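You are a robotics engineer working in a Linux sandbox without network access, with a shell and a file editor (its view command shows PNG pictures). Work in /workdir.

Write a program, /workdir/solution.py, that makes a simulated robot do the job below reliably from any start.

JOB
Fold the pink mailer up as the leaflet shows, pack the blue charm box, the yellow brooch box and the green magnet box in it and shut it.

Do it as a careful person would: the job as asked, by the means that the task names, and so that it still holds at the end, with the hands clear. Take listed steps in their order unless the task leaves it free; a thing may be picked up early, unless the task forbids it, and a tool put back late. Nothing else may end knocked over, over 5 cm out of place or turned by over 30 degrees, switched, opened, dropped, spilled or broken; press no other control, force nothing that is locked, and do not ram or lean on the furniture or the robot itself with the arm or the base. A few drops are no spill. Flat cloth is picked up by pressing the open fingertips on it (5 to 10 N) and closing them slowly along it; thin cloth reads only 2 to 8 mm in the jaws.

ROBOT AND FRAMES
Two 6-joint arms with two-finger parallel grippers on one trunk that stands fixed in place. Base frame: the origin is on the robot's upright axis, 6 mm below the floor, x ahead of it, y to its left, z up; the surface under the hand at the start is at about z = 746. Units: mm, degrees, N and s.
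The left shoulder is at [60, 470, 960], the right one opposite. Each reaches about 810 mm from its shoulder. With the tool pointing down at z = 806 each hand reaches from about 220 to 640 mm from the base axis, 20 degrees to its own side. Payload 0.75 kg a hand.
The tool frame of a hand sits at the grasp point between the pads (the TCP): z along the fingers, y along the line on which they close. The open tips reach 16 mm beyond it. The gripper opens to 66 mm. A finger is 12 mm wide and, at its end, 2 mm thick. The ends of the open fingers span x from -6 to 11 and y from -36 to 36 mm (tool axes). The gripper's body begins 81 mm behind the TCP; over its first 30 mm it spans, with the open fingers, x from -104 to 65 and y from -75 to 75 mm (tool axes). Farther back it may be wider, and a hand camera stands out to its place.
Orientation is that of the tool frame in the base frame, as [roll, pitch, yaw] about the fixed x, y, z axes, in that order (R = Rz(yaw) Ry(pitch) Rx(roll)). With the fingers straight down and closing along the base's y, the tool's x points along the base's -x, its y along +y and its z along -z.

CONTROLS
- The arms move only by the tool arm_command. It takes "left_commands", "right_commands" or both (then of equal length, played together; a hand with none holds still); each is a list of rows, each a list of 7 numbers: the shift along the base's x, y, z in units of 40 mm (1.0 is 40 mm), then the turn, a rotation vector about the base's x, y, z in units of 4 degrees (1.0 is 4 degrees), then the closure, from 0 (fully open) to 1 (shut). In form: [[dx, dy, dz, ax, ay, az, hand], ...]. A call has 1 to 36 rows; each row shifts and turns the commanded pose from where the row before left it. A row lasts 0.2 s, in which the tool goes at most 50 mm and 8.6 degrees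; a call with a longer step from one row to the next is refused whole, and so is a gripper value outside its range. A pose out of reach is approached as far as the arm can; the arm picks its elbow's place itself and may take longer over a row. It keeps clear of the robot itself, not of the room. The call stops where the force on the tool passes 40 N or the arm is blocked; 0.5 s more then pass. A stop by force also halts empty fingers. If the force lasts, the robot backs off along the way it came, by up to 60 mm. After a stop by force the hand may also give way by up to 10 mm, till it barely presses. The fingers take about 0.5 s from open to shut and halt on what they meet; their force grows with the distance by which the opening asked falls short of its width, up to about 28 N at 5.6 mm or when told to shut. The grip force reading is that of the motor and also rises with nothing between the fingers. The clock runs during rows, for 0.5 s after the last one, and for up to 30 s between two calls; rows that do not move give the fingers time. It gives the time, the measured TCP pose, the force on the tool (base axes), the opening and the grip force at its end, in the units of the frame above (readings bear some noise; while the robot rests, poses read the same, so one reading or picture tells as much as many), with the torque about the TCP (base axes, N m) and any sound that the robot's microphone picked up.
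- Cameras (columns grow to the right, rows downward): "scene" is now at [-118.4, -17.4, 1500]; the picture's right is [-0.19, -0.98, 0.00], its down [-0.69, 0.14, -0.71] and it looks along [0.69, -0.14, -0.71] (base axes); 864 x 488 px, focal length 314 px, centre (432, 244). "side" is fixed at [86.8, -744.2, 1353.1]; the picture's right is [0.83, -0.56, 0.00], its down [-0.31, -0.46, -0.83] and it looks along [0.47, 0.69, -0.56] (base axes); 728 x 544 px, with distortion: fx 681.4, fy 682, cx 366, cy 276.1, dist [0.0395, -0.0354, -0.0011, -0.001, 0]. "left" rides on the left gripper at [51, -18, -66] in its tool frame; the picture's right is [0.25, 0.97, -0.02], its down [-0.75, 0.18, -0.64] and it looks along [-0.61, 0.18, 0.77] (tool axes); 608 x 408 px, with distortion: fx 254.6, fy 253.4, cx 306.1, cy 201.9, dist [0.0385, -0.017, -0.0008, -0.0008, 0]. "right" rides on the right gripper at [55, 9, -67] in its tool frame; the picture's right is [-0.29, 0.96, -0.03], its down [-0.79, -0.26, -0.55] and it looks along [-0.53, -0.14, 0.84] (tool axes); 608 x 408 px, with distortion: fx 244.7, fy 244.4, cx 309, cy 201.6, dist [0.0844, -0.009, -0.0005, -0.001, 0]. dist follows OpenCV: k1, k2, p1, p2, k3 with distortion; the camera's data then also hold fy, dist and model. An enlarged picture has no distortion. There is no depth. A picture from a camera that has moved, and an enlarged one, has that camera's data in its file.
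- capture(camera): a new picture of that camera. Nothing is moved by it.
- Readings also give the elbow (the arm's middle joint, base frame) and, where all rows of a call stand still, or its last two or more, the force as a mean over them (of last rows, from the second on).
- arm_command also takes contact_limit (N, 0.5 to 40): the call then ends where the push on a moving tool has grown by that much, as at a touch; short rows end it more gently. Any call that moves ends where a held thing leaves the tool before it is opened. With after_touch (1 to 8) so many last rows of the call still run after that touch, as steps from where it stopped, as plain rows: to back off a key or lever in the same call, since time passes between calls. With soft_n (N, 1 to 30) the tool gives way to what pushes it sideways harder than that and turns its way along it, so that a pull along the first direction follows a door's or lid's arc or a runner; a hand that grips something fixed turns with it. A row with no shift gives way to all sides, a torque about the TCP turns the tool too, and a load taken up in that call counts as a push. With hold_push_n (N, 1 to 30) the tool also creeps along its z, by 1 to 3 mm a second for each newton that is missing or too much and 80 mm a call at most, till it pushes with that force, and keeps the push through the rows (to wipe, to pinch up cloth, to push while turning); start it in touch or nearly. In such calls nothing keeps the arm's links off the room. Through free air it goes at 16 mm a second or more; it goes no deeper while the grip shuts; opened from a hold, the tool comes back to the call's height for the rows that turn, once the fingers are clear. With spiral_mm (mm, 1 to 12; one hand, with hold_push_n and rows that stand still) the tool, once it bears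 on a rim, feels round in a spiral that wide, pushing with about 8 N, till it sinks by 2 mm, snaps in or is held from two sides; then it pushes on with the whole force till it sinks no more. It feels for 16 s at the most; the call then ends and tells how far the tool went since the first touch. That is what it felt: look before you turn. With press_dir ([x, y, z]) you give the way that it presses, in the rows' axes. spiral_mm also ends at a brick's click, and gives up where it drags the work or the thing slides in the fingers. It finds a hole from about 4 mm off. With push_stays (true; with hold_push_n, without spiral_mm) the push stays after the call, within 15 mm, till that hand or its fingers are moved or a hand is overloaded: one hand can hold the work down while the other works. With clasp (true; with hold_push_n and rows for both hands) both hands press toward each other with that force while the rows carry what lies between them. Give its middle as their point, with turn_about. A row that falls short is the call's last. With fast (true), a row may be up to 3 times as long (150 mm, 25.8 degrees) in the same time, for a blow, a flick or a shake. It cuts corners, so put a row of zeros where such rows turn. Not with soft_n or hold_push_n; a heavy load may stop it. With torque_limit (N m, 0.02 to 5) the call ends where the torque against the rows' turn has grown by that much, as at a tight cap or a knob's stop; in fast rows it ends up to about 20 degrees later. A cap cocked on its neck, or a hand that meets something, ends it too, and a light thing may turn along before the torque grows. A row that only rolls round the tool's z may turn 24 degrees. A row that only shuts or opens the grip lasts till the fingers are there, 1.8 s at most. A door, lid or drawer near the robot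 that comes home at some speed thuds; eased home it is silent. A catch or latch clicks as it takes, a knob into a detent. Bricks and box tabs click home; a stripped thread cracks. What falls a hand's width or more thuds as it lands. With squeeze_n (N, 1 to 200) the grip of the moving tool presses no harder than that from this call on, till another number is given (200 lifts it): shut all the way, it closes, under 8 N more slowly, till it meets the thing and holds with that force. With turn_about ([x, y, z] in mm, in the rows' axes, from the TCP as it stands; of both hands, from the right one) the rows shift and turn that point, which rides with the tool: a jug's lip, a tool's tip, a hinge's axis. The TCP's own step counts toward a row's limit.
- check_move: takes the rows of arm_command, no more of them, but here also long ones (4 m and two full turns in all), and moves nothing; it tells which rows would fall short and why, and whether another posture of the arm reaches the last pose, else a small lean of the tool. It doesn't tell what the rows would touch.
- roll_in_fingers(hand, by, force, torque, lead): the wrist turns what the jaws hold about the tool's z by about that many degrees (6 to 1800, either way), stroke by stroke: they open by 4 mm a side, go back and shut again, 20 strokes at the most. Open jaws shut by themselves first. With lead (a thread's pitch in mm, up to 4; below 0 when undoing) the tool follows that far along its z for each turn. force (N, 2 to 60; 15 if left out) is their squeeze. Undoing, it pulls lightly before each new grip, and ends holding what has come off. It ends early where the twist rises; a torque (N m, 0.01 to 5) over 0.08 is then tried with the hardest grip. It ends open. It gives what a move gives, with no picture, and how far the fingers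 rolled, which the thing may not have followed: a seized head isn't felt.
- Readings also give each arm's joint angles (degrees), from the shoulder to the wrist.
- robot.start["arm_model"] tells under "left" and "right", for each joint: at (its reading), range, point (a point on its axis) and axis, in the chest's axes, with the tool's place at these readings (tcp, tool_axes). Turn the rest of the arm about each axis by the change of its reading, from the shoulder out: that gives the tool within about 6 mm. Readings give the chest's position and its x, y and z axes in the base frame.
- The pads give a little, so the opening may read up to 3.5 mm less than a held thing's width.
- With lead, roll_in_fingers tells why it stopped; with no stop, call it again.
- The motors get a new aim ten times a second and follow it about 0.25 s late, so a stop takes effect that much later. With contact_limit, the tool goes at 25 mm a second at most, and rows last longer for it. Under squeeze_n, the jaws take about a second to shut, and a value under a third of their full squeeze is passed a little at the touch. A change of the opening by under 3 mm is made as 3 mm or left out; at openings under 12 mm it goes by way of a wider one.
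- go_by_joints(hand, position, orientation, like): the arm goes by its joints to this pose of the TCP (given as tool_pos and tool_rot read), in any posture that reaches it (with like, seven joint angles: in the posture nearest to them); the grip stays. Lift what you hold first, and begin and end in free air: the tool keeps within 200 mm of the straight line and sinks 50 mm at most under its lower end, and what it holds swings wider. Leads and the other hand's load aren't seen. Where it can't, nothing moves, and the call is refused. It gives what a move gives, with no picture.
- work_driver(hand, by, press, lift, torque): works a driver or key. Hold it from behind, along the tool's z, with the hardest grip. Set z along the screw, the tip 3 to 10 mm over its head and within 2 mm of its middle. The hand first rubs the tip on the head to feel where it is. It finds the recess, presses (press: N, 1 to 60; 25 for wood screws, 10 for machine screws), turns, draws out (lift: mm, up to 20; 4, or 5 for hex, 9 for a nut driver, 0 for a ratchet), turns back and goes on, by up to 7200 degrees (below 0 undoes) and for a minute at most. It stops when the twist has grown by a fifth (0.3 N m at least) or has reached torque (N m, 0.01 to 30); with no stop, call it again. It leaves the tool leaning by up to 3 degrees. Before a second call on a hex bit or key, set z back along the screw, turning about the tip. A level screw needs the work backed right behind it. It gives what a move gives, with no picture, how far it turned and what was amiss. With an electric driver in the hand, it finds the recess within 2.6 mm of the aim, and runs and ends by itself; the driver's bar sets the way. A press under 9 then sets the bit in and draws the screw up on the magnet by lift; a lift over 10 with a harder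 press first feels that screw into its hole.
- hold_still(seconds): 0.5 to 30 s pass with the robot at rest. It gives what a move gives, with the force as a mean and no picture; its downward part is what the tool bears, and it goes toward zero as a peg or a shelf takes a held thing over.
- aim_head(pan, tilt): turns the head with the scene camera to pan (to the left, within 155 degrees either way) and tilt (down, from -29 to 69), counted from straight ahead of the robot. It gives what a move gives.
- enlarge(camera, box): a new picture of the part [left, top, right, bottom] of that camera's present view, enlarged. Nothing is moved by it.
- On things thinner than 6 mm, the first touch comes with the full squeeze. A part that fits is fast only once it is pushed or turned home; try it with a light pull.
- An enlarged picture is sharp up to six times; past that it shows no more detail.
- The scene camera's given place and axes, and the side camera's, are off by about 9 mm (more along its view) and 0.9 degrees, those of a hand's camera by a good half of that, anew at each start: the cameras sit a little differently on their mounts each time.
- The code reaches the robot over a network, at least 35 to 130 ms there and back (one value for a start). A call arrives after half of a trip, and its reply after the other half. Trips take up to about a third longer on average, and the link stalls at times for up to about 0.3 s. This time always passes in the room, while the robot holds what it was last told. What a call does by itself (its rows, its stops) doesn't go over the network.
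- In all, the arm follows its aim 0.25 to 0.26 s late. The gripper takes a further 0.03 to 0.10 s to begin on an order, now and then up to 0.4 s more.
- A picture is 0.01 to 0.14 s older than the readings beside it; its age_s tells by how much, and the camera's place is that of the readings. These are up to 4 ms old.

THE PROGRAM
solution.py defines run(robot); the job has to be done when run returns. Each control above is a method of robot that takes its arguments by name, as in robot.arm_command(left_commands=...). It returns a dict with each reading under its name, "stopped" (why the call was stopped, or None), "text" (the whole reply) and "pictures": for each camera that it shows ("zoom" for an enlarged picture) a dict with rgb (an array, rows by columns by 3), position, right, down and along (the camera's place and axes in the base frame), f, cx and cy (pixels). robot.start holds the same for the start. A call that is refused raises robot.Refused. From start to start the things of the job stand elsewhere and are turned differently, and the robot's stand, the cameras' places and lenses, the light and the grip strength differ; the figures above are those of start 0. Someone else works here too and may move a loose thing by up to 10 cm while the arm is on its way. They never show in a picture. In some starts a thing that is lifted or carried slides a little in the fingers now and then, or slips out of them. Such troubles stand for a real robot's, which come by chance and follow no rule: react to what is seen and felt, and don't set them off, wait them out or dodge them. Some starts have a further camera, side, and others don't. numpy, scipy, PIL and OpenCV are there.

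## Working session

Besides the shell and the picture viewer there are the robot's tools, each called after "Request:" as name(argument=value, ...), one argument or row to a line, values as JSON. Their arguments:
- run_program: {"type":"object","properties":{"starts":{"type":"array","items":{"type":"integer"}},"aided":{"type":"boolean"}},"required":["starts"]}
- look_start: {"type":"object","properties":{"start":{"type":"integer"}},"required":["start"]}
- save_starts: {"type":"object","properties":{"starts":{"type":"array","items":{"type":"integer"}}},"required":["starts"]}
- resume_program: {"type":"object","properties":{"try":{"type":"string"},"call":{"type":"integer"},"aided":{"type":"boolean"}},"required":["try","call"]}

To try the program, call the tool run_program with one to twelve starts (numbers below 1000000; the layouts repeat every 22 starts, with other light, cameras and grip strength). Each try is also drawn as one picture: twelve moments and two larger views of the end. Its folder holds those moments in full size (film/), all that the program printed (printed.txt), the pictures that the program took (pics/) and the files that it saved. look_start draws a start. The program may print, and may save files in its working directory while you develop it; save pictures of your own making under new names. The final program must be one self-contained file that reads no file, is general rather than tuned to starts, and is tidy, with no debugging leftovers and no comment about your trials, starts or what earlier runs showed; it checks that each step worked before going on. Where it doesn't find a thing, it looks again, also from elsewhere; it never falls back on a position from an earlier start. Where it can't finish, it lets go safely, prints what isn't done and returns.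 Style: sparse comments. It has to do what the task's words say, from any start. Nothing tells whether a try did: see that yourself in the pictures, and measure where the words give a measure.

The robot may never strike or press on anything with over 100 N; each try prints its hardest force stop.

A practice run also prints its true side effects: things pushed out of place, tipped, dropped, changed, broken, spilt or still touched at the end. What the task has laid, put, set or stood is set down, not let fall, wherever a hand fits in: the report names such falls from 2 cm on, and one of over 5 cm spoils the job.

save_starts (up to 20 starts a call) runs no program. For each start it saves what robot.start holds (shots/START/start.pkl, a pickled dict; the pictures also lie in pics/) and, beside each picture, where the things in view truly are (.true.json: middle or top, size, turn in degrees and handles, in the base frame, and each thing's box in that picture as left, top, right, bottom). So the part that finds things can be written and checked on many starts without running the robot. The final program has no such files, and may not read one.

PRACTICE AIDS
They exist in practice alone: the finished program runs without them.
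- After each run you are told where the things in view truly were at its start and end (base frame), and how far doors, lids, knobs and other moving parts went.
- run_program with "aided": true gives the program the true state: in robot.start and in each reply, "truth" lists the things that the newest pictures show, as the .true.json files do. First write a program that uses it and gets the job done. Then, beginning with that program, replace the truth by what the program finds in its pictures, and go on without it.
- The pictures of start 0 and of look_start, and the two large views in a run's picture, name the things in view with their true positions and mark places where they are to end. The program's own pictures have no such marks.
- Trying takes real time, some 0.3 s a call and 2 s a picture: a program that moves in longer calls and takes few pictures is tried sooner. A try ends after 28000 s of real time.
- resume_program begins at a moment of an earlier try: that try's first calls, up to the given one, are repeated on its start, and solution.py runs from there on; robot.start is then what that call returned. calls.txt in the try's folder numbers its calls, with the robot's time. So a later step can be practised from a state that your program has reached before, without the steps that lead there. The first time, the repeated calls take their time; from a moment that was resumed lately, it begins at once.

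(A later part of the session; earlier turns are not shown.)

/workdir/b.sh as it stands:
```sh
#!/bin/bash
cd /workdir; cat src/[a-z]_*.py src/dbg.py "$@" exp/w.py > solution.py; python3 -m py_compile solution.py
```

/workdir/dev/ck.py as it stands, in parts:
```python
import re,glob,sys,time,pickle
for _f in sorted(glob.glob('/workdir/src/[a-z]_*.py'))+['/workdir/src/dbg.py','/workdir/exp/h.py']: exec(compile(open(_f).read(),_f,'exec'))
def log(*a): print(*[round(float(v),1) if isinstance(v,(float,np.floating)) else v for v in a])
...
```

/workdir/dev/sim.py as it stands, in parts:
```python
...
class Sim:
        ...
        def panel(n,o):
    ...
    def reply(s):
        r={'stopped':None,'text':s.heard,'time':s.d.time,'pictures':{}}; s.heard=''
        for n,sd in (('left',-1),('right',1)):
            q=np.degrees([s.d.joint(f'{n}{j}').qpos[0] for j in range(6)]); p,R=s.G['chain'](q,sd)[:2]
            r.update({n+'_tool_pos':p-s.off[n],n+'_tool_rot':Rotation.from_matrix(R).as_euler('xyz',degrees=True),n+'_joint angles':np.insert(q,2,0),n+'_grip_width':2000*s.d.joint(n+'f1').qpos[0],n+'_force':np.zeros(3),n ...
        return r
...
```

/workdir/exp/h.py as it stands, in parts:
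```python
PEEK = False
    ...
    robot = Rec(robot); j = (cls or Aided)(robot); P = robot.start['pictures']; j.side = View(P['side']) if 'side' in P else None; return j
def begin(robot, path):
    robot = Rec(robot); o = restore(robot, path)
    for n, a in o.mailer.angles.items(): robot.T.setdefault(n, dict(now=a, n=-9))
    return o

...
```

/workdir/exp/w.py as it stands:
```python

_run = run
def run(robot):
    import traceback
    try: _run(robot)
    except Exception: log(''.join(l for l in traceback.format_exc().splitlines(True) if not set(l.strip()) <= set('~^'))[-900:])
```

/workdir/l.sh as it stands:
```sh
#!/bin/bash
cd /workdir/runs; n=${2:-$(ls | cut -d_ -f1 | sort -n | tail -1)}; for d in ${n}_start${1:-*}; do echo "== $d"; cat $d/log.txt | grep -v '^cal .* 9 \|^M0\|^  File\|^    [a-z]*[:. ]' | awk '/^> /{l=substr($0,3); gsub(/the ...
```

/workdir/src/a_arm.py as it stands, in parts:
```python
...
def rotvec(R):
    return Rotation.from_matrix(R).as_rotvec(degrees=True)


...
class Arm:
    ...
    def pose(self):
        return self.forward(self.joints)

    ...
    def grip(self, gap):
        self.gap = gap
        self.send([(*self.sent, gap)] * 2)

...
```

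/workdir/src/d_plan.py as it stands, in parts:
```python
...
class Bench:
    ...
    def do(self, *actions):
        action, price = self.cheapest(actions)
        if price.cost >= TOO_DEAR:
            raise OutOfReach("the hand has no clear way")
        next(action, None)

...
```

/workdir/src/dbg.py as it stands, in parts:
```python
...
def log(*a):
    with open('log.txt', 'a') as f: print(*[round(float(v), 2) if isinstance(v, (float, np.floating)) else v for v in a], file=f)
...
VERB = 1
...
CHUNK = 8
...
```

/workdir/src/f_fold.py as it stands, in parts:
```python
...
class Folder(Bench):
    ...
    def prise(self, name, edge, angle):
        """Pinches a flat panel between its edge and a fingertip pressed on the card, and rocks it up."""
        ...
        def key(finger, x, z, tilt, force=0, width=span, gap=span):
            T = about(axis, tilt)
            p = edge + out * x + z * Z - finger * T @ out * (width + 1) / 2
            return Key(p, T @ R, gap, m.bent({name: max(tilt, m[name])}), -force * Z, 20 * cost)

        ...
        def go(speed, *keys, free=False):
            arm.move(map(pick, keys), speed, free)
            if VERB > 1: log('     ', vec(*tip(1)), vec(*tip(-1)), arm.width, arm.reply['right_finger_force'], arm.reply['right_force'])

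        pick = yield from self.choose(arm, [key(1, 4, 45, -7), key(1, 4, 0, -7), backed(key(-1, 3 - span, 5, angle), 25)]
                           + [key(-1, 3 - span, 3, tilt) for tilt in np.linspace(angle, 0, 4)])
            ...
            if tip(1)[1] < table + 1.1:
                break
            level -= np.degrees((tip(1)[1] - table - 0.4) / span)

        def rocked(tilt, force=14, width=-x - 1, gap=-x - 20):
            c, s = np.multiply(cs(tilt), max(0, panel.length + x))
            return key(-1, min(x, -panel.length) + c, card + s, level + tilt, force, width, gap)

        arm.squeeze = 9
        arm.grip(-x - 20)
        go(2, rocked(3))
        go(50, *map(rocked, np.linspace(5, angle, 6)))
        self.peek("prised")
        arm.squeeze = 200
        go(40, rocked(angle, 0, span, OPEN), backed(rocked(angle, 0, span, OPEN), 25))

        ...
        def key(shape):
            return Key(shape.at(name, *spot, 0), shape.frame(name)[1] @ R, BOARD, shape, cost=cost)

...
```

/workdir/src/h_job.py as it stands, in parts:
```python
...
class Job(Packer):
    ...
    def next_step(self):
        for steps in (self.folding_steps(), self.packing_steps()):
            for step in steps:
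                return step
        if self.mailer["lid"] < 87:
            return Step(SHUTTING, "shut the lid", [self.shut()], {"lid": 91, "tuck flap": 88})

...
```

```bash
cd /workdir && cat src/b_vis.py src/e_see.py
```

```text
# ---------------------------------------------------------------- cameras

BOARD = 3.0
HALF_OUTLINE = [
    [(-119.5, 12), (-119.5, 90.5)], [(-117.4, 92), (-115.5, 118), (-101.6, 142.6), (-64, 142.6)],
    [(-58, 144), (-58, 157.8)], [(-53.9, 163), (-50.9, 224.3), (-41, 224.3)], [(-18, 224.3), (18, 224.3)],
    [(41, 224.3), (50.9, 224.3), (53.9, 163)], [(58, 157.8), (58, 144)],
    [(64, 142.6), (101.6, 142.6), (115.5, 118), (117.2, 95)],
    [(128, 101.8), (140.6, 116.4), (155.2, 127.8), (168.8, 136.2), (203.8, 136.2), (222.2, 84)],
    [(232, 77.5), (268, 77.5)], [(286, 60), (286, 0)]]
HALF_SLOTS = [[(41, 89.1), (18, 89.1)], [(18, 84.7), (41, 84.7)],
              [(-18, 89.1), (-41, 89.1)], [(-41, 84.7), (-18, 84.7)]]


class View:
    """A picture with its camera's pose (frame) and lens."""

    def __init__(self, picture):
        self.rgb = np.asarray(picture["rgb"]).astype(np.float32)
        axes = np.column_stack([picture["right"], picture["down"], picture["along"]])
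        self.told = (vec(*picture["position"]), Rotation.from_matrix(axes).as_matrix())
        self.frame = (self.told[0] - TABLE, self.told[1])
        self.focal = vec(picture["f"], picture.get("fy", picture["f"]))
        self.centre = vec(picture["cx"], picture["cy"]) - 0.5
        self.dist = vec(*picture.get("dist", np.zeros(5)))
        self.size = vec(*self.rgb.shape[1::-1])

    def project(self, points, frame=None):
        p, R = frame or self.frame
        local = (points - p) @ R
        xy = local[..., :2] / np.maximum(local[..., 2:], 1.0)
        if self.dist.any():
            k1, k2, p1, p2, _ = self.dist
            r2 = np.minimum((xy * xy).sum(-1, keepdims=True), 3)
            xy = xy * (1 + k1 * r2 + k2 * r2 * r2 + 2 * np.clip(xy @ [p2, p1], -0.1, 0.1)[..., None]) + r2 * [p2, p1]
        return xy * self.focal + self.centre

    def inside(self, pixels, border=4):
        return ((pixels > border) & (pixels < self.size - 1 - border)).all(-1)

    def box(self, points):
        """The part of the picture to enlarge so that it holds these points."""
        pixels = self.project(np.asarray(points))
        size = self.size * np.clip((np.ptp(pixels, axis=0) / self.size).max(), 1 / 6, 1)
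        corner = np.clip((pixels.min(0) + pixels.max(0) - size) / 2, 0, self.size - size)
        return [float(v) for v in (*corner, *corner + size)]

    def plan(self, corner, shape, step, height):
        """The picture laid onto a level plane: rows run along x and columns along y."""
        i, j = np.indices(shape)
        pixels = self.project(np.dstack([corner[0] + i * step, corner[1] + j * step, 0 * i + height]))
        return sample(self.rgb, pixels) * self.inside(pixels, 0)[..., None]


def sample(image, pixels):
    pixels = np.clip(pixels, -1e4, 1e4).astype(np.float32)
    return cv2.remap(image, pixels[..., 0], pixels[..., 1], cv2.INTER_LINEAR, borderMode=cv2.BORDER_REPLICATE)


def blur(image, sigma):
    return cv2.GaussianBlur(image, (0, 0), sigma)


def pinkness(rgb):
    return np.log(rgb + 12) @ np.float32([1, -2, 1])


def robot_mask(rgb, size, grow):
    """Where the black robot shows."""
    level = blur(rgb, 1).max(axis=2)
    dark = np.uint8(level < 0.42 * np.percentile(level, 75))
    dark = cv2.morphologyEx(dark, cv2.MORPH_OPEN, np.ones((size, size)))
    return cv2.dilate(dark, np.ones((grow, grow)))


def nudged(frame, x):
    return frame[0] + x[:3], turn(x[3:6]) @ frame[1]


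def find_steps(image, pixels, normals, span, dark_bias=False):
    """The strongest fall of the image along each normal: its place and its size."""
    s = np.arange(-span, span + 0.1, 0.5)
    profile = sample(image, pixels[:, None] + normals[:, None] * s[:, None])
    fall = np.zeros_like(profile)
    fall[:, 2:-2] = profile[:, :-4] - profile[:, 4:]
    merit = fall * (1 - 0.4 * np.abs(s) / span)
    if dark_bias:
        merit /= (np.roll(profile, -4, axis=1) + 10) ** 1.5
    best = merit.argmax(axis=1)
    size = fall[np.arange(len(best)), best]
    weight = np.clip(fall - 0.4 * size[:, None], 0, None) * (np.abs(s - s[best, None]) < 2.6)
    return pixels + normals * (weight @ s / (weight.sum(axis=1) + 1e-9))[:, None], size


def edge_samples(lines):
    points, normals = [], []
    for line in lines:
        for a, b in zip(np.array(line), np.array(line[1:])):
            d, length = unit(b - a), np.linalg.norm(b - a)
            for t in np.linspace(2.5, length - 2.5, int(length / 3.5)):
                for s in (1, -1):
                    points.append([*(a + d * t) * [1, s], BOARD])
                    normals.append([-d[1], d[0] * s, 0])
    return np.array(points), np.array(normals)


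def match_outline(view, frame, spans):
    """Refines the camera's pose in the frame of the flat blank. Also gives that pose's weight matrix."""
    chroma = blur(view.rgb, 0.5) @ np.float32([1, -2, 1])
    hidden = robot_mask(view.rgb, 9, 11)
    for span in spans:
        points, outward = edge_samples(HALF_OUTLINE + (HALF_SLOTS if span < 6 else []))
        pixels = view.project(points, frame)
        along = unit(view.project(points + np.cross(outward, Z), frame) - pixels)
        normals = along[:, ::-1] * [-1, 1]
        normals *= np.sign(((view.project(points + outward, frame) - pixels) * normals).sum(1))[:, None]
        found, size = find_steps(chroma, pixels, normals, span)
        use = view.inside(pixels) & (size > 7) & (sample(hidden, found[None])[0] == 0)
        if use.sum() < 60:
            raise Trouble("too little of the blank is in view")

        def misses(x):
            off = view.project(points[use], nudged(frame, x)) - found[use]
            return np.r_[(off * normals[use]).sum(1), x[:3] * (0.3 if span > 8 else 0.01)]

        fit = least_squares(misses, np.zeros(6), loss="cauchy", f_scale=max(0.5, span / 8), max_nfev=25)
        frame = nudged(frame, fit.x)
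    if np.mean(np.abs(fit.fun) < 0.7) < 0.75:
        raise Trouble("the blank's outline does not match")
    return frame, np.linalg.cholesky(fit.jac.T @ fit.jac + 1e-6 * np.eye(6)).T


def spot_blank(view):
    """Rough frame of the flat blank, by matching its shape to the pink on the table."""
    step, corner, reach = 6, vec(-200, -1000), 54
    rgb = view.plan(corner, (220, 300), step, BOARD)
    known = 1 - robot_mask(rgb + 1, 3, 3).astype(np.float32)
    known *= rgb.max(axis=2) > 0
    pink = pinkness(rgb) * known
    half = np.concatenate(HALF_OUTLINE)
    outline = np.r_[half, half[::-1] * [1, -1]]
    best = (-1, None, None)
    for yaw in range(-180, 180, 4):
        body = np.zeros((2 * reach + 1,) * 2, np.float32)
        cv2.fillPoly(body, [np.int32(np.round(outline @ rz(yaw)[:2, :2].T / step + reach))[:, ::-1].copy()], 1)
        inner, outer = body - cv2.erode(body, np.ones((9, 9))), cv2.dilate(body, np.ones((9, 9))) - body
        seen = [cv2.filter2D(known, -1, k, borderType=cv2.BORDER_CONSTANT) for k in (inner, outer)]
        means = [cv2.filter2D(pink, -1, k, borderType=cv2.BORDER_CONSTANT) / (n + 1) for k, n in zip((inner, outer), seen)]
        score = (means[0] - means[1]) * seen[0] / inner.sum()
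        if score.max() > best[0]:
            best = (score.max(), np.unravel_index(score.argmax(), score.shape), yaw)
    if best[0] < 0.06:
        raise Trouble("the flat mailer is not in view")
    return vec(*corner + step * np.array(best[1]), 0), rz(best[2])


def finger_corners(gap, side, length=42):
    """Corners of the end of one finger, from the point between the fingers' ends."""
    return np.array([[x, side * (gap / 2 + y), -back] for back in (0, length) for x, y in (
        (-5.2 - 0.367 * back, 0.5 + 0.103 * back), (5.2 + 0.2 * back, 0.5 + 0.103 * back),
        (5.2 + 0.2 * back, 2 + 0.438 * back), (-5.2 - 0.367 * back, 2 + 0.438 * back))])


def match_fingers(view, grey, told, gap):
    """The hand camera's pose on the gripper, from the outline of the open fingers."""
    x = np.zeros(6)
    for span in (36, 24, 12, 6, 4, 3):
        points, found, normals = [], [], []
        for side in (1, -1):
            corners = finger_corners(gap, side)
            pixels = view.project(corners, nudged(told, x))
            hull = cv2.convexHull(np.float32(pixels), returnPoints=False)[:, 0]
            for a, b in zip(hull, np.roll(hull, 1)):
                length = np.linalg.norm(pixels[a] - pixels[b])
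                if min(a, b) > 3 or length < 6:
                    continue
                t = np.linspace(2.5 / length, 1 - 2.5 / length, max(8, int(length / 5)))[:, None]
                edge = corners[a] + (corners[b] - corners[a]) * t
                normal = unit(pixels[b] - pixels[a])[::-1] * [1, -1]
                normal = np.tile(normal * np.sign(normal @ (pixels.mean(0) - pixels[a])), (len(t), 1))
                at, size = find_steps(grey, view.project(edge, nudged(told, x)), normal, span, True)
                for store, values in ((points, edge), (found, at), (normals, normal)):
                    store.extend(values[size > 8])

        def misses(x):
            off = view.project(np.array(points), nudged(told, x)) - found
            return np.r_[(off * normals).sum(1), x * vec(1, 1, 1, 12, 12, 12) * span / 24]

        fit = least_squares(misses, x, loss="soft_l1", f_scale=span / 6)
        x = fit.x
    if np.median(np.abs(fit.fun)) > 0.6:
        raise Trouble("the fingers are not where the hand camera should see them")
    return nudged(told, x)


class Head:
    """The scene camera, with its mounting error taken out."""

    def __init__(self, robot):
        self.robot = robot
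        self.error = (np.zeros(3), np.eye(3))
        self.wide = View(robot.start["pictures"]["scene"])

    def corrected(self, picture):
        view = View(picture)
        view.frame = compose(view.frame, self.error)
        return view

    def face(self, point):
        d = point - self.wide.frame[0]
        self.robot.aim_head(pan=float(bearing(d[1], d[0])), tilt=float(min(68, bearing(-d[2], np.hypot(*d[:2])))))
        return self.look()

    def look(self):
        self.wide = self.corrected(self.robot.capture(camera="scene")["pictures"]["scene"])
        return self.wide

    def zoom(self, points):
        return self.corrected(self.robot.enlarge(camera="scene", box=self.wide.box(points))["pictures"]["zoom"])

    def find_blank(self, calibrate=False):
        """The frame of the flat blank: x towards its lid, y to its left."""
        blank = spot_blank(self.look())
        view = self.zoom(apply(blank, [(-150, 160, 0), (-150, -160, 0), (320, 100, 0), (320, -100, 0),
                                       (-80, 255, 0), (80, 255, 0), (-80, -255, 0), (80, -255, 0)]))
        camera, _ = match_outline(view, compose(invert(blank), view.frame), (30, 20, 12, 8, 5, 4))
        p, R = compose(view.frame, invert(camera))
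        blank = (p * [1, 1, 0], rz(bearing(R[1, 0], R[0, 0])))
        if calibrate:
            change = compose(invert(view.frame), compose(blank, camera))
            self.error = compose(self.error, change)
            self.wide.frame = compose(self.wide.frame, change)
        return blank


def hand_zoom(arm, points):
    """An enlarged view of these points from a calibrated hand's camera."""
    arm.wide.frame = compose(arm.pose, arm.mount)
    view = View(arm.robot.enlarge(camera=arm.name, box=arm.wide.box(points))["pictures"]["zoom"])
    view.frame = arm.wide.frame
    return view


def survey_poses(arm, blank):
    """Poses in reach, in varied postures, from which the hand camera sees the blank."""
    rng = np.random.default_rng(0)
    options = []
    for _ in range(4000):
        R = turn(vec(*rng.uniform(-45, 45, 2), 0)) @ rz(rng.uniform(-180, 180)) @ DOWN
        sight = R @ unit(vec(-0.25, 0, 1))
        distance = rng.uniform(130, 380)
        p = apply(blank, vec(30, -20 * arm.side, 0)) - sight * distance
        q = arm.inverse(p, R)
        if (sight[2] < -0.5 and R[2, 2] < -0.6 and p[2] > 110 and 270 < p[0] < 520 and joint_margin(q) > 6
                and q[4] > 25 and abs(q[5]) < 130):
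            options.append((distance, q))
    options = [q for _, q in sorted(options, key=lambda o: o[0])[:max(40, len(options) // 3)]]
    chosen = options[:1]
    while 0 < len(chosen) < 9:
        chosen.append(max(options, key=lambda q: np.linalg.norm((q - chosen) * [1, 1, 1, 1, 1, 0.4], axis=1).min()))
    route = [arm.goal]
    while chosen:
        route.append(chosen.pop(int(np.abs(chosen - route[-1]).max(axis=1).argmin())))
    return route[1:]


def survey(arm, blank):
    shots = []
    for q in survey_poses(arm, blank):
        arm.swing(*arm.forward(q), OPEN, q)
        view = View(arm.robot.capture(camera=arm.name)["pictures"][arm.name])
        shots.append((view, arm.joints, compose(invert(compose(arm.reading, (TIP, np.eye(3)))), view.told)))
    return shots


def calibrate_arm(arm, blank, shots):
    """Finds the joints' zero errors and the arm's place from hand-camera views of the blank."""
    if len(shots) < 5:
        raise Trouble(f"the {arm.name} hand cannot look at the blank")
    told = (np.mean([s[2][0] for s in shots], axis=0),
            Rotation.from_matrix([s[2][1] for s in shots]).mean().as_matrix())
    grey = blur(np.mean([s[0].rgb.mean(axis=2) for s in shots], axis=0), 0.5)
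    arm.wide = shots[0][0]
    arm.mount = mount = match_fingers(arm.wide, grey, told, arm.width)
    spread = vec(20, 20, 20, 1, 1, 3, 2, 2, 2, 8, 5, 5, 0.15, 0.15, 0.15, 0.3, 0.3, 0.3)

    def camera(q):
        return compose(invert(blank), compose(arm.forward(q), arm.mount))

    def misses(x):
        arm.base, arm.zeros = (x[:3] - turn(x[3:6]) @ TABLE, turn(x[3:6])), x[6:12]
        arm.mount = compose((x[12:15], turn(x[15:])), mount)
        out = [x / spread * 0.5]
        for q, (p, R), weight in seen:
            at = camera(q)
            out.append(weight @ np.r_[at[0] - p, rotvec(at[1] @ R.T)])
        return np.concatenate(out)

    x, matched = np.zeros(18), {}
    for _ in range(3):
        for i, (view, q, _) in enumerate(shots):
            try:
                if i not in matched:
                    frame, weight = match_outline(view, camera(q), (45, 30, 18, 10, 5, 4))
                    cov = np.linalg.inv(weight.T @ weight) / 4 + np.diag([0.3] * 3 + [0.01] * 3)
                    matched[i] = (q, frame, np.linalg.cholesky(np.linalg.inv(cov)).T)
            except Trouble:
                continue
        seen = list(matched.values())
        x = least_squares(misses, x, loss="soft_l1").x
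        errors = np.linalg.norm(misses(x)[18:].reshape(-1, 6), axis=1)
        matched = {i: matched[i] for i, error in zip(matched, errors) if error < 4}
        if len(matched) == len(shots):
            break
    log("cal", arm.name, len(matched), errors, x)
    if len(matched) < 5:
        raise Trouble(f"the {arm.name} hand's views of the blank do not agree")


# ---------------------------------------------------------------- seeing the mailer's shape

def rim_samples():
    """Short pieces of the panels' cut edges and creases: panel, middle, span and whether it is a crease."""
    rows = []
    for i, (name, panel) in enumerate(PANELS.items()):
        for a, b in zip(panel.outline, np.roll(panel.outline, -1, axis=0)):
            n = int(np.linalg.norm(b - a) / 7) + 1
            for p in a + (b - a) * (np.arange(n)[:, None] + 0.5) / n:
                if not any(o.parent == name and (p - o.origin) @ o.out > -1.5 for o in PANELS.values()):
                    rows.append((i, p, (b - a) / n, abs((p - panel.origin) @ panel.out) < 0.1))
    return map(np.array, zip(*rows))


RIM_PANEL, RIM_MIDDLE, RIM_SPAN, RIM_CREASE = rim_samples()
OUTLINES = np.array([p.outline[np.minimum(np.arange(8), len(p.outline) - 1)] for p in PANELS.values()])
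CHAINS = [("back wall", "lid"), ("lid", "tuck flap")] + [
    (f"{side} {a}", f"{side} inner wall") for side in SIDES.values() for a in ("outer wall", "wall top")]


class Sight:
    """Rates shapes of the mailer by how well they explain the pink area and the edges in one view."""

    def __init__(self, view, tint, balls):
        self.view = view
        pink = np.clip((blur(pinkness(view.rgb), 1) - np.mean(tint)) * 3 / (tint[1] - tint[0]), -1, 1)
        hidden = cv2.morphologyEx(robot_mask(view.rgb, 5, 1) & (pink < 0), cv2.MORPH_OPEN, np.ones((7, 7)))
        for centre, radius in balls:
            if (depth := (centre - view.frame[0]) @ view.frame[1][:, 2]) > 2 * radius + 20:
                cv2.circle(hidden, np.int32(view.project(centre)).tolist(), int(radius * view.focal[0] / depth) + 2, 1, -1)
        known = 1 - np.float32(cv2.dilate(hidden, np.ones((9, 9))))
        self.pink = np.float32(pink * known)
        gy, gx = np.gradient(np.log(blur(view.rgb, 0.7) + 20), axis=(0, 1))
        tensor = np.dstack([(a * b).sum(2) * known for a, b in ((gy, gy), (gx, -2 * gy), (gx, gx))])
        tensor /= 12 * np.median(blur(tensor[..., 0] + tensor[..., 2], 2)[known > 0])
        self.edges, self.fine_edges = (np.dstack([blur(tensor, sigma) * sigma / 1.5, known]) for sigma in (3.5, 1.5))

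    def silhouette(self, polygons):
        mask = np.zeros(self.pink.shape, np.uint8)
        for polygon in np.int32(polygons * 16):
            cv2.fillConvexPoly(mask, polygon, 1, cv2.LINE_8, 4)
        return mask

    def merit(self, mailer):
        p, R = map(np.array, zip(*map(mailer.frame, PANELS)))
        eye = self.view.frame[0]
        polygons = self.view.project(p[:, None] + OUTLINES @ np.swapaxes(R, 1, 2))
        points, spans = (np.einsum("nij,nj->ni", R[RIM_PANEL], v) for v in (RIM_MIDDLE, RIM_SPAN))
        points += p[RIM_PANEL]
        pixels = self.view.project(points)
        steps = self.view.project(points + spans) - pixels
        facing = (unit(eye - p) * R[..., 2]).sum(1)
        normals = R[..., 2] * np.sign(facing)[:, None]
        sides = unit(np.roll(polygons, -1, axis=1) - polygons)[..., ::-1] * [1, -1] * np.sign(facing)[:, None, None]
        i, k = np.nonzero((points @ normals.T - (p * normals).sum(1) < -2)
                          & ((pixels[:, None] > polygons.min(1) - 4) & (pixels[:, None] < polygons.max(1) + 4)).all(2))
        depth = np.einsum("nej,nej->ne", pixels[i, None] - polygons[k], sides[k]).min(1)
        far = (np.cross(spans, R[RIM_PANEL, :, 2]) * (eye - points)).sum(1) < 0
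        seen = np.where(far, np.clip(np.abs(facing) * 16 - 0.5, 0, 1)[RIM_PANEL], 1.0) * self.view.inside(pixels)
        np.minimum.at(seen, i, np.clip(-depth / 3 - 0.7, 0, 1))
        (x, y), found = unit(steps).T, sample(self.edges, pixels[None])[0].T
        energy = np.sqrt(np.abs(found[0] * x * x + found[1] * x * y + found[2] * y * y))
        worth = np.where(RIM_CREASE, 0.5, 1) * (np.log1p(energy) - np.where(RIM_CREASE, 0.3, 0.5))
        mask = self.silhouette(polygons)
        area = cv2.mean(self.pink, mask)[0] * cv2.countNonZero(mask)
        return area / 12 + (worth * seen * found[3]) @ np.linalg.norm(steps, axis=1)

    def locate(self, mailer):
        """The mailer moved to where its silhouette fits best."""
        def coarse(image):
            return cv2.resize(np.float32(image), None, fx=0.25, fy=0.25, interpolation=cv2.INTER_AREA)

        options, pink = [mailer], np.pad(coarse(self.pink), 45)
        for swing in range(-30, 31, 5):
            m = mailer.shifted(0, 0, swing)
            for _ in range(2):
                polygons = np.array([self.view.project(apply(m.frame(n), o)) for n, o in zip(PANELS, OUTLINES)])
                peak = cv2.minMaxLoc(cv2.matchTemplate(pink, coarse(self.silhouette(polygons)), cv2.TM_CCORR))[3]
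                middle = m.corners().mean(0)
                J = self.view.project(middle + np.eye(3)[:2]) - self.view.project(middle)
                m = m.shifted(*np.linalg.solve(J.T, 4 * (vec(*peak) - 45)), 0)
            options.append(m)
        return max(options, key=self.merit)

    def align(self, mailer, step):
        """Takes out the small error of a hand camera's aim."""
        best = self.merit(mailer)
        for change in np.r_[np.eye(2), -np.eye(2)].repeat(2, axis=0) * step:
            self.view.centre += change
            if (merit := self.merit(mailer)) > best:
                best = merit
            else:
                self.view.centre -= change

    def agreement(self, mailer):
        """From -1 to 1: how much of this shape is pink, and how little of the band round it."""
        mask = self.silhouette(np.array([self.view.project(apply(mailer.frame(n), o)) for n, o in zip(PANELS, OUTLINES)]))
        kernel = np.ones((25, 25))
        band = 2.0 * mask - cv2.erode(mask, kernel) - cv2.dilate(mask, kernel)
        return (band * self.pink).sum() / (np.abs(band * self.pink).sum() + 1)


def fit_shape(sights, before, result, fixed=()):
    """The shape that is seen, given the shape before a step and the angles that this step was to give."""
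    expected = {name: angle for name, angle in (before.angles | result).items() if name not in fixed}
    chains = [names for names in CHAINS if set(names) <= set(expected)]

    def merit(m):
        off = [(abs(m[name] - angle), name in result) for name, angle in expected.items()]
        doubt = sum(4 * np.log1p(d / 10) if free else 14 * np.log1p(d / 3) for d, free in off)
        return sum(sight.merit(m) for sight in sights) - doubt

    def along(m, names, changes):
        return max((m.bent({n: m[n] + s * d for n, s in zip(names, (1, -1))}) for d in changes), key=merit)

    def polish(m, step):
        best = sights[0].merit(m)
        for change in np.r_[np.eye(3), -np.eye(3)] * [step, step, step / 2]:
            while (trial := sights[0].merit(m.shifted(*change))) > best:
                m, best = m.shifted(*change), trial
        for sight in sights[1:]:
            sight.align(m, min(step, 1))
        return m

    fits = []
    for m in [before.bent(result)] + [before] * bool(result):
        m = polish(sights[0].locate(m), 3)
        for name in expected:
            low = 0 if "wall" in name else -65
            m = along(m, [name], [0, *np.arange(low, 121, 5 if name in result else 8) - m[name]])
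        for names in chains + [[name] for name in result if name in expected]:
            m = along(m, names, range(-24, 25, 4))
        fits.append(polish(m, 1.5))
    for sight in sights:
        sight.edges = sight.fine_edges
    m = max(fits, key=merit)
    for step in (3, 2, 1, 0.7):
        m = polish(m, step / 2)
        for names in [[name] for name in expected] + chains:
            m = along(m, names, [0, -step, step, expected[names[0]] - m[names[0]]])
    return m
```

```bash
cd /workdir && ls runs | tail -12 && ./l.sh 22 057 && ./l.sh '*' 056 && ls dev && nproc
```

```text
050_start0
051_start0
052_start0
053_start0
055_start26
055_start32
055_start35
056_start22
056_start26
056_start32
056_start35
057_start22
== 057_start22
   plan r 7@-175 7@-175 40@5 40@5 27@5 13@5 0@-180
== 056_start22
tint 0.04 0.39
 c29 58s/50 (410,-225) y5 Lfe=3 Lbe=-2 Rfe=2 Ri=2
  place front wall 23.7 [ 410.3 -224.7    0. ] 4.67
 c50 101s/86 (410,-225) y5 Lfe=3 Lbe=-2 Rfe=2 Ri=2
prise front wall c55 114s/98 (410,-225) y5 Lfe=3 Lbe=-2 Rfe=2 Ri=2
prise front wall c68 147s/146 (410,-224) y5 Lfe=3 Lbe=-2 Rfe=2 Ri=2
prise front wall c81 180s/193 (410,-224) y5 Lfe=3 Lbe=-2 Rfe=3 Ri=2
prise front wall c94 214s/241 (411,-225) y5 Lfe=3 Lbe=-2 Rfe=3 Ri=2
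Traceback (most recent call last):
<run_path>.Trouble: could not prise the front wall

== 056_start26
tint 0.04 0.42
 c29 50s/45 (338,-173) y-18 Lfe=3 Lbe=-2 Rfe=3 Rbe=-2
  place front wall 251.86 [ 340. -180.    0.] -20.0
   drag 0.13 [6.8, 8.5, 4.9] [-3.3 -2.5  0.1] [   0. -126.    3.]
 c37 74s/71 (337,-182) y-19 Lfe=3 Lbe=-2 Rfe=3 Rbe=-2
  place front wall 251.86 [ 340. -180.    0.] -20.0
 c58 122s/112 (337,-182) y-19 Lfe=3 Lbe=-2 Rfe=3 Rbe=-2
prise front wall c63 134s/124 (337,-182) y-19 Lfe=3 Lbe=-2 Rfe=3 Rbe=-2
   ! 72 ['stopped in row 5 (right hand): the force on the tool passed its limit at 40 N (the readings are from after the stop); the comman
   stop [-0.4, 1.4, 1.8] [1.6, 1.7, 4.3]
TROUBLE the right arm was stopped in row 5 (right hand): the force on the tool passed its limit at 40 N (the readings are from after the stop); the commanded pose is now 
prise front wall c78 170s/172 (337,-182) y-19 Lfe=3 Lbe=-2 Rfe=3 Rbe=-2
  place front wall 251.86 [ 340. -180.    0.] -20.0
prise front wall c91 209s/230 (337,-182) y-19 Lfe=3 Lbe=-2 Rfe=3 Rbe=-2
Traceback (most recent call last):
<run_path>.Trouble: could not prise the front wall

== 056_start32
tint 0.02 0.3
 c30 57s/49 (346,-260) y-56 Rbe=-2
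  place front wall 54.36 [ 380. -285.    0.] -20.0
   drag 0.18 [11.3, 2.6, 8.7] [-2.5 -1.3  0.4] [  0. 126.   3.]
 c38 81s/78 (351,-257) y-38 Lbe=-5 Lo=-3 Li=5 Rbe=-2 ERR [2.9 1.1] [Lbe is 0]
  place front wall 54.36 [ 380. -285.    0.] -20.0
   drag 0.26 [-3.3, -13.7, 19.1] [ 1.2 -1.8  0.3] [ -0. 126.   3.]
 c46 105s/104 (365,-277) y-27 Lfe=3 Lbe=-2 Li=2 Rbe=-4 Ro=-2 Ri=6 [Rbe is 0] [Ri is 0]
  place front wall 24.77 [ 365.2 -277.1    0. ] -26.75
 c68 148s/138 (365,-277) y-27 Lfe=3 Lbe=-2 Li=2 Rbe=-4 Ro=-2 Ri=6 [Rbe is 0] [Ri is 0]
prise front wall c73 162s/149 (364,-277) y-27 Lfe=3 Lbe=-2 Li=2 Rbe=-4 Ro=-2 Ri=6 ERR [ 0.4 -2.3]
   miss [ -15.     2.6   96.9   24.    97.2 -104.8] [ -15.     2.2   98.8   23.1   96.3 -105.3] [5.5 1.3 7.8] [-0.5, 1.1, -5.7]
prise front wall c87 198s/197 (369,-279) y-26 F=-2 Lfe=3 Lbe=-2 Li=2 Rbe=-4 Ro=-2 Ri=6 [Rbe is 0]
prise front wall c100 234s/250 (369,-279) y-26 Lfe=3 Lbe=-2 Li=2 Rbe=-4 Ro=-2 Ri=6 [Rbe is 0]
prise front wall c113 271s/299 (369,-278) y-26 Lfe=3 Lbe=-2 Li=2 Rbe=-4 Ro=-2 Ri=6 [Rbe is 0]
Traceback (most recent call last):
<run_path>.Trouble: could not prise the front wall

== 056_start35
tint 0 0.31
 c29 50s/45 (362,-438) y37 
  place front wall 57.74 [ 370. -360.    0.] 16.0
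   drag -0.23 [13.2, -2.5, 8.3] [-4.1  0.8  0.1] [  -0. -126.    3.]
 c37 72s/72 (353,-370) y24 Lbe=-3 Li=-2 Rbe=-2
  place front wall 25.75 [ 352.8 -369.8    0. ] 23.5
 c58 110s/102 (353,-370) y24 Lbe=-3 Li=-2 Rbe=-2
prise front wall c63 124s/114 (352,-369) y23 Lbe=-3 Li=-2 Rbe=-2 Ri=2 ERR [ 2.4 -1. ]
prise front wall c76 157s/163 (352,-368) y23 F=15 Lbe=-3 Li=-2 Rbe=-2 Ri=2
raise front wall c87 192s/208 (353,-367) y23 F=72 Lbe=-3 Lo=-2 Li=-2 Rbe=-2 Ri=2 ERR [ 2.2 -0.7]
crease front wall c99 228s/258 (352,-367) y24 Lfe=-16 Lbe=-3 Lo=-2 Li=-2 Rfe=-15 Rbe=-2 Ri=2
  place back wall 60.96 [ 395. -240.    0.] -34.0
prise lid c103 241s/271 (349,-361) y23 Lfe=-15 Lbe=-2 Li=-4 Rfe=-15 Rbe=-2 Ri=2
 c114 266s/296 (396,-238) y-35 Lfe=-15 Rfe=-15 Rbe=-2 Ri=2
  place back wall 60.96 [ 395. -240.    0.] -34.0
   ! 117 ['left hand out of reach, approached as far as the arm can: row 12 (row 12: joint 2 at its end (1 is at the shoulder); short by 3.
prise lid c119 279s/307 (396,-238) y-35 Lfe=-15 Rfe=-15 Rbe=-2
prise lid c132 312s/351 (399,-238) y-34 Lfe=-15 Rfe=-15 Rbe=-2 Rw=19
   ! 138 ['stopped in row 17 (right hand): the force on the tool passed its limit at 44 N (the readings are from after the stop); the comma
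   stop [1.8, -1.4, 1.8] [1.7, -1.3, -5.9]
   ! 139 ['left hand out of reach, approached as far as the arm can: row 7 (row 7: joint 2 at its end (1 is at the shoulder); short by 8.0 
TROUBLE the right arm was stopped in row 17 (right hand): the force on the tool passed its limit at 44 N (the readings are from after the stop); the commanded pose is now
fold back wall c144 348s/399 (376,-223) y-41 B=25 lid=5 tuck=-3 Lfe=-15 Lbe=2 Rfe=-15 Rbe=-3 Rw=9
  place back wall 1.51 [ 375.5 -222.7    0. ] -41.43
   ! 149 ['stopped in row 29 (right hand): the force on the tool passed its limit at 40 N (the readings are from after the stop); the comma
   stop [-3.6, 1.7, 2.1] [0.0, 2.0, -9.4]
   ! 150 ['left hand out of reach, approached as far as the arm can: row 7 (row 7: joint 2 at its end (1 is at the shoulder); short by 11.0
TROUBLE the right arm was stopped in row 29 (right hand): the force on the tool passed its limit at 40 N (the readings are from after the stop); the commanded pose is now
fold back wall c155 381s/444 (351,-178) y-56 B=31 tuck=4 Lfe=-15 Rfe=-8 Rbe=-4 Ro=3 Rw=5 ERR [2.8 0.8] [lid is 4]
Traceback (most recent call last):
<run_path>.Trouble: could not fold the back wall

a1.py
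a2.py
a3.py
a4.py
a5.py
a6.py
a7.py
a8.py
a9.py
ck.py
d_plan_v4.py
f_fold_old.py
f_fold_v2.py
f_fold_v3.py
f_fold_v4.py
g.py
loc.py
plan22.py
pnp.pkl
scan.py
sim.py
t.py
t2.py
t3.py
util.py
vd.py
2
```

```bash
cd /workdir && python3 - <<'E'
import re
s=open('src/f_fold.py').read()
s=s.replace("""        arm.squeeze = 9
        arm.grip(-x - 20)
        go(2, rocked(3))
        go(50, *map(rocked, np.linspace(5, angle, 6)))
""","""        arm.squeeze = PR['squeeze']
        arm.grip(-x - 20)
        go(2, rocked(3))
        for part in PR['parts']:
            go(PR['speed'], *map(rocked, part))
""")
s=s.replace("""arm.reply['right_finger_force'], arm.reply['right_force'])

        pick""","""arm.reply['right_finger_force'], arm.reply['right_force'], 'tilt', rotvec(arm.pose[1] @ pick(key(1, 0, 0, 0)).R.T) @ axis, 'wall', self.robot.T.get(name, {}).get('now'))

        pick""")
open('src/f_fold.py','w').write(s)
s=open('exp/h.py').read()
s=s.replace("""def begin(robot, path):
""","""def begin(robot, *paths):
    def when(p):
        d, c = p.split('/'); return float(re.search(rf' {c} (\\d+)s', open(f'/workdir/runs/{d}/log.txt').read())[1])
    path = min(paths, key=lambda p: abs(when(p) - robot.start['time'])) if paths[1:] else paths[0]
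""")
open('exp/h.py','w').write(s)
E
cat > exp/e1.py <<'E'
PR = dict(squeeze=9, speed=10, parts=[[a] for a in (5, 7, 10, 13, 17, 22, 28, 34, 40)])
def run(robot):
    global CHUNK, VERB, PEEK; VERB = 2; CHUNK = 99
    j = begin(robot, '056_start22/c55', '056_start32/c73', '056_start26/c63')
    j.do(*j.next_step().actions)
E
./b.sh exp/h.py exp/e1.py
```

```text
(no output)
```

Request:
resume_program(
  try="056_start22",
  call=55,
  aided=true,
)

```text
start 22: the program ran to its end; ended at 153 s after 18 calls; force stops 0; side effects: mailer left inner is still touched; picture: runs/058_start22/film.png
truly, at the start (base frame, mm): pink mailer middle [407.0, -212.0, 747.0], turned -87.0 degrees; blue charm box middle [514.0, 93.0, 759.0], turned -51.0 degrees; pink mailer inside top [411.0, -212.0, 749.0], turned -87.0 degrees; yellow brooch box middle [340.0, 71.0, 759.0], turned -22.0 degrees; green magnet box middle [420.0, 90.0, 759.0], turned 131.0 degrees; white order tray middle [423.0, 79.0, 752.0], turned -85.0 degrees; pink mailer left inner wall middle [397.0, -18.0, 747.0], turned to 0.0 degrees (shut 90.0, open 0.0); pink mailer left wall top middle [398.0, -52.0, 747.0], turned to 0.0 degrees (shut 90.0, open 0.0); pink mailer left outer wall middle [400.0, -87.0, 747.0], turned to -0.0 degrees (shut 90.0, open 0.0); pink mailer front wall middle [320.0, -217.0, 747.0], turned to 0.0 degrees (shut 90.0, open 0.0); pink mailer left front ear middle [314.0, -102.0, 747.0], turned to -0.0 degrees (shut 90.0, open 0.0); apple doll arm middle [542.0, 261.0, 767.0], turned -87.0 degrees; pink mailer left back ear middle [487.0, -92.0, 747.0], turned to 0.0 degrees (shut 90.0, open 0.0); pink mailer right front ear middle [327.0, -332.0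, 747.0], turned to -0.0 degrees (shut 90.0, open 0.0); pink mailer back wall middle [495.0, -207.0, 747.0], turned to -0.0 degrees (shut 90.0, open 0.0); pink mailer right outer wall middle [414.0, -337.0, 747.0], turned to -0.0 degrees (shut 90.0, open 0.0)
truly, at the end (base frame, mm): pink mailer middle [407.0, -212.0, 747.0], turned -87.0 degrees; blue charm box middle [514.0, 93.0, 759.0], turned -51.0 degrees; pink mailer inside top [411.0, -212.0, 749.0], turned -87.0 degrees; yellow brooch box middle [340.0, 71.0, 759.0], turned -22.0 degrees; green magnet box middle [420.0, 90.0, 759.0], turned 131.0 degrees; pink mailer left inner wall middle [396.0, -18.0, 747.0], turned to 0.4 degrees (shut 90.0, open 0.0); pink mailer left wall top middle [398.0, -52.0, 747.0], turned to -0.4 degrees (shut 90.0, open 0.0); pink mailer left outer wall middle [400.0, -87.0, 747.0], turned to -0.0 degrees (shut 90.0, open 0.0); pink mailer front wall middle [320.0, -217.0, 747.0], turned to 0.0 degrees (shut 90.0, open 0.0); white order tray middle [423.0, 79.0, 752.0], turned -85.0 degrees; pink mailer right front ear middle [327.0, -331.0, 747.0], turned to 0.0 degrees (shut 90.0, open 0.0); pink mailer left front ear middle [314.0, -102.0, 747.0], turned to 0.0 degrees (shut 90.0, open 0.0); pink mailer left back ear middle [487.0, -92.0, 747.0], turned to -0.0 degrees (shut 90.0, open 0.0); pink mailer right outer wall middle [414.0, -337.0, 747.0], turned to 0.0 degrees (shut 90.0, open 0.0); pink mailer right wall top middle [416.0, -371.0, 747.0], turned to -0.0 degrees (shut 90.0, open 0.0); pink mailer back wall middle [495.0, -207.0, 747.0], turned to -0.0 degrees (shut 90.0, open 0.0)
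truly, parts that move: pink mailer left inner wall turns from 90 (shut) to 0 (open) degrees: 0 at the start, 0 to 0.4 on the way, 0.4 at the end; pink mailer left wall top turns from 90 (shut) to 0 (open) degrees: 0 at the start, -0.4 to 0 on the way, -0.4 at the end; pink mailer left outer wall turns from 90 (shut) to 0 (open) degrees: -0 at the start, -0 to -0 on the way, -0 at the end; pink mailer front wall turns from 90 (shut) to 0 (open) degrees: 0 at the start, 0 to 0 on the way, 0 at the end; pink mailer left front ear turns from 90 (shut) to 0 (open) degrees: -0 at the start, -0 to -0 on the way, 0 at the end; pink mailer left back ear turns from 90 (shut) to 0 (open) degrees: 0 at the start, 0 to 0 on the way, -0 at the end; pink mailer right front ear turns from 90 (shut) to 0 (open) degrees: -0 at the start, -0 to -0 on the way, 0 at the end; pink mailer back wall turns from 90 (shut) to 0 (open) degrees: -0 at the start, -0 to -0 on the way, -0 at the end
```

```bash
cd /workdir && cat $(ls -d runs/* | tail -1)/log.txt
```

```text
   plan r 7@-175 7@-175 40@5 40@5 27@5 13@5 0@-180
      [ 5.7 19.7] [-53.9  27. ] 59.0 0.1 [1.8, 0.2, 4.8] tilt -6.98 wall 0.0
      [5.2 8.1] [-54.4  15.6] 59.0 0.0 [3.1, 2.5, 4.2] tilt -7.17 wall 0.0
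      [ 5.4 -0.1] [-52.8   6.9] 57.6 0.0 [2.6, 0.7, 12.4] tilt -6.81 wall 0.0
      [4.8 4.7] [-54.4   2.5] 58.2 0.0 [-8.9, -6.4, 19.4] tilt 2.19 wall 0.0
      [5.2 0.5] [-54.4   2.6] 58.6 0.1 [2.9, 2.4, 28.9] tilt -1.99 wall 0.0
      [-12.2   2.9] [-53.2   2.5] 40.0 3.4 [2.2, -2.6, 11.4] tilt 0.46 wall 0.0
      [-14.5   4.1] [-51.2   2.6] 35.8 3.2 [3.0, -3.2, 11.3] tilt 2.29 wall 0.0
      [-14.5   5.5] [-51.1   2.8] 35.7 2.6 [2.2, -3.0, 12.1] tilt 4.12 wall 0.0
      [-13.7   7.4] [-49.8   2.8] 35.4 2.2 [-0.9, -2.1, 10.7] tilt 7.24 wall 0.0
      [-14.2   9.2] [-49.9   2.8] 35.2 1.6 [-1.1, -3.3, 10.5] tilt 10.27 wall 0.0
      [-14.3  12. ] [-49.1   2.9] 35.0 1.8 [-2.2, -4.6, 8.7] tilt 14.6 wall 0.0
      [-14.7  14.9] [-48.2   3. ] 34.6 0.2 [-4.5, -3.1, 7.9] tilt 19.5 wall 0.0
      [-16.3  18.5] [-48.1   3.2] 34.2 0.0 [-5.2, -4.5, 6.3] tilt 25.62 wall 0.0
      [-18.5  21.5] [-48.2   3.1] 33.9 0.0 [-8.6, -4.9, 6.4] tilt 31.72 wall 0.0
      [-20.7  24.6] [-48.1   3.5] 33.6 0.1 [-10.8, -6.5, 7.2] tilt 37.62 wall 0.0
      [-23.3  66.5] [-76.   25.3] 65.9 0.0 [-3.6, -0.7, -5.6] tilt 37.99 wall 0.0
```

```bash
cd /workdir && python3 - <<'E'
s=open('src/f_fold.py').read()
s=s.replace("""            return key(-1, min(x, -panel.length) + c, card + s, level + tilt, force, width, gap)
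""","""            k = key(-1, min(x, -panel.length) + c, card + s, level + tilt, force, width, gap)
            return k._replace(push=k.push - PR['bias'] * out * (force > 0))
""").replace("def rocked(tilt, force=14,","def rocked(tilt, force=PR['force'],")
s=s.replace("""        go(2, rocked(3))
""","""        log('      gripped', arm.width, -x - 1, arm.reply['right_finger_force'])
        go(20, rocked(0))
        go(2, rocked(3))
""")
open('src/f_fold.py','w').write(s)
E
cat > exp/e1.py <<'E'
PR = dict(squeeze=9, speed=50, parts=[[5, 11]], bias=0, force=14)
def run(robot):
    global CHUNK, VERB, PEEK; VERB = 2; CHUNK = 99
    j = begin(robot, '056_start22/c55', '056_start32/c73', '056_start26/c63')
    for sq, b, f in ((9, 0, 14), (9, 8, 14), (14, 0, 14), (14, 6, 12), (22, 0, 14), (6, 8, 10)):
        PR.update(squeeze=sq, bias=b, force=f); log('TRY', sq, b, f)
        j.do(j.prise('front wall', (-119.5, -30), 11))
E
./b.sh exp/h.py exp/e1.py
```

```text
(no output)
```

Request:
resume_program(
  try="056_start22",
  call=55,
  aided=true,
)

```text
start 22: the program ran to its end; ended at 272 s after 66 calls; force stops 0; side effects: mailer left inner is still touched; picture: runs/059_start22/film.png
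truly, at the start (base frame, mm): pink mailer middle [407.0, -212.0, 747.0], turned -87.0 degrees; blue charm box middle [514.0, 93.0, 759.0], turned -51.0 degrees; pink mailer inside top [411.0, -212.0, 749.0], turned -87.0 degrees; yellow brooch box middle [340.0, 71.0, 759.0], turned -22.0 degrees; green magnet box middle [420.0, 90.0, 759.0], turned 131.0 degrees; white order tray middle [423.0, 79.0, 752.0], turned -85.0 degrees; pink mailer left inner wall middle [397.0, -18.0, 747.0], turned to 0.0 degrees (shut 90.0, open 0.0); pink mailer left wall top middle [398.0, -52.0, 747.0], turned to 0.0 degrees (shut 90.0, open 0.0); pink mailer left outer wall middle [400.0, -87.0, 747.0], turned to -0.0 degrees (shut 90.0, open 0.0); pink mailer front wall middle [320.0, -217.0, 747.0], turned to 0.0 degrees (shut 90.0, open 0.0); pink mailer left front ear middle [314.0, -102.0, 747.0], turned to -0.0 degrees (shut 90.0, open 0.0); apple doll arm middle [542.0, 261.0, 767.0], turned -87.0 degrees; pink mailer left back ear middle [487.0, -92.0, 747.0], turned to 0.0 degrees (shut 90.0, open 0.0); pink mailer right front ear middle [327.0, -332.0, 747.0], turned to -0.0 degrees (shut 90.0, open 0.0); pink mailer back wall middle [495.0, -207.0, 747.0], turned to -0.0 degrees (shut 90.0, open 0.0); pink mailer right outer wall middle [414.0, -337.0, 747.0], turned to -0.0 degrees (shut 90.0, open 0.0)
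truly, at the end (base frame, mm): pink mailer middle [422.0, -210.0, 747.0], turned -83.0 degrees; blue charm box middle [514.0, 93.0, 759.0], turned -51.0 degrees; pink mailer inside top [426.0, -210.0, 749.0], turned -83.0 degrees; yellow brooch box middle [340.0, 71.0, 759.0], turned -22.0 degrees; green magnet box middle [420.0, 90.0, 759.0], turned 131.0 degrees; pink mailer left inner wall middle [398.0, -18.0, 747.0], turned to 0.4 degrees (shut 90.0, open 0.0); pink mailer left wall top middle [403.0, -52.0, 747.0], turned to -0.4 degrees (shut 90.0, open 0.0); pink mailer front wall middle [335.0, -221.0, 747.0], turned to -0.0 degrees (shut 90.0, open 0.0); pink mailer left outer wall middle [407.0, -86.0, 747.0], turned to -0.0 degrees (shut 90.0, open 0.0); white order tray middle [423.0, 79.0, 752.0], turned -85.0 degrees; pink mailer right front ear middle [350.0, -335.0, 747.0], turned to 0.1 degrees (shut 90.0, open 0.0); pink mailer left front ear middle [322.0, -107.0, 747.0], turned to 0.0 degrees (shut 90.0, open 0.0); pink mailer left back ear middle [494.0, -86.0, 747.0], turned to 0.0 degrees (shut 90.0, open 0.0); pink mailer right outer wall middle [437.0, -334.0, 747.0], turned to 0.1 degrees (shut 90.0, open 0.0); pink mailer right wall top middle [442.0, -369.0, 747.0], turned to -0.0 degrees (shut 90.0, open 0.0); pink mailer left lid wing middle [583.0, -85.0, 747.0], turned to 0.0 degrees (shut 90.0, open 0.0)
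truly, parts that move: pink mailer left inner wall turns from 90 (shut) to 0 (open) degrees: 0 at the start, 0 to 0.5 on the way, 0.4 at the end; pink mailer left wall top turns from 90 (shut) to 0 (open) degrees: 0 at the start, -0.4 to 0 on the way, -0.4 at the end; pink mailer left outer wall turns from 90 (shut) to 0 (open) degrees: -0 at the start, -0 to -0 on the way, -0 at the end; pink mailer front wall turns from 90 (shut) to 0 (open) degrees: 0 at the start, 0 to 3.1 on the way, -0 at the end; pink mailer left front ear turns from 90 (shut) to 0 (open) degrees: -0 at the start, -0 to -0 on the way, 0 at the end; pink mailer left back ear turns from 90 (shut) to 0 (open) degrees: 0 at the start, 0 to 0 on the way, 0 at the end; pink mailer right front ear turns from 90 (shut) to 0 (open) degrees: -0 at the start, -0 to 0.1 on the way, 0.1 at the end; pink mailer back wall turns from 90 (shut) to 0 (open) degrees: -0 at the start, -0 to -0 on the way, 0 at the end
```

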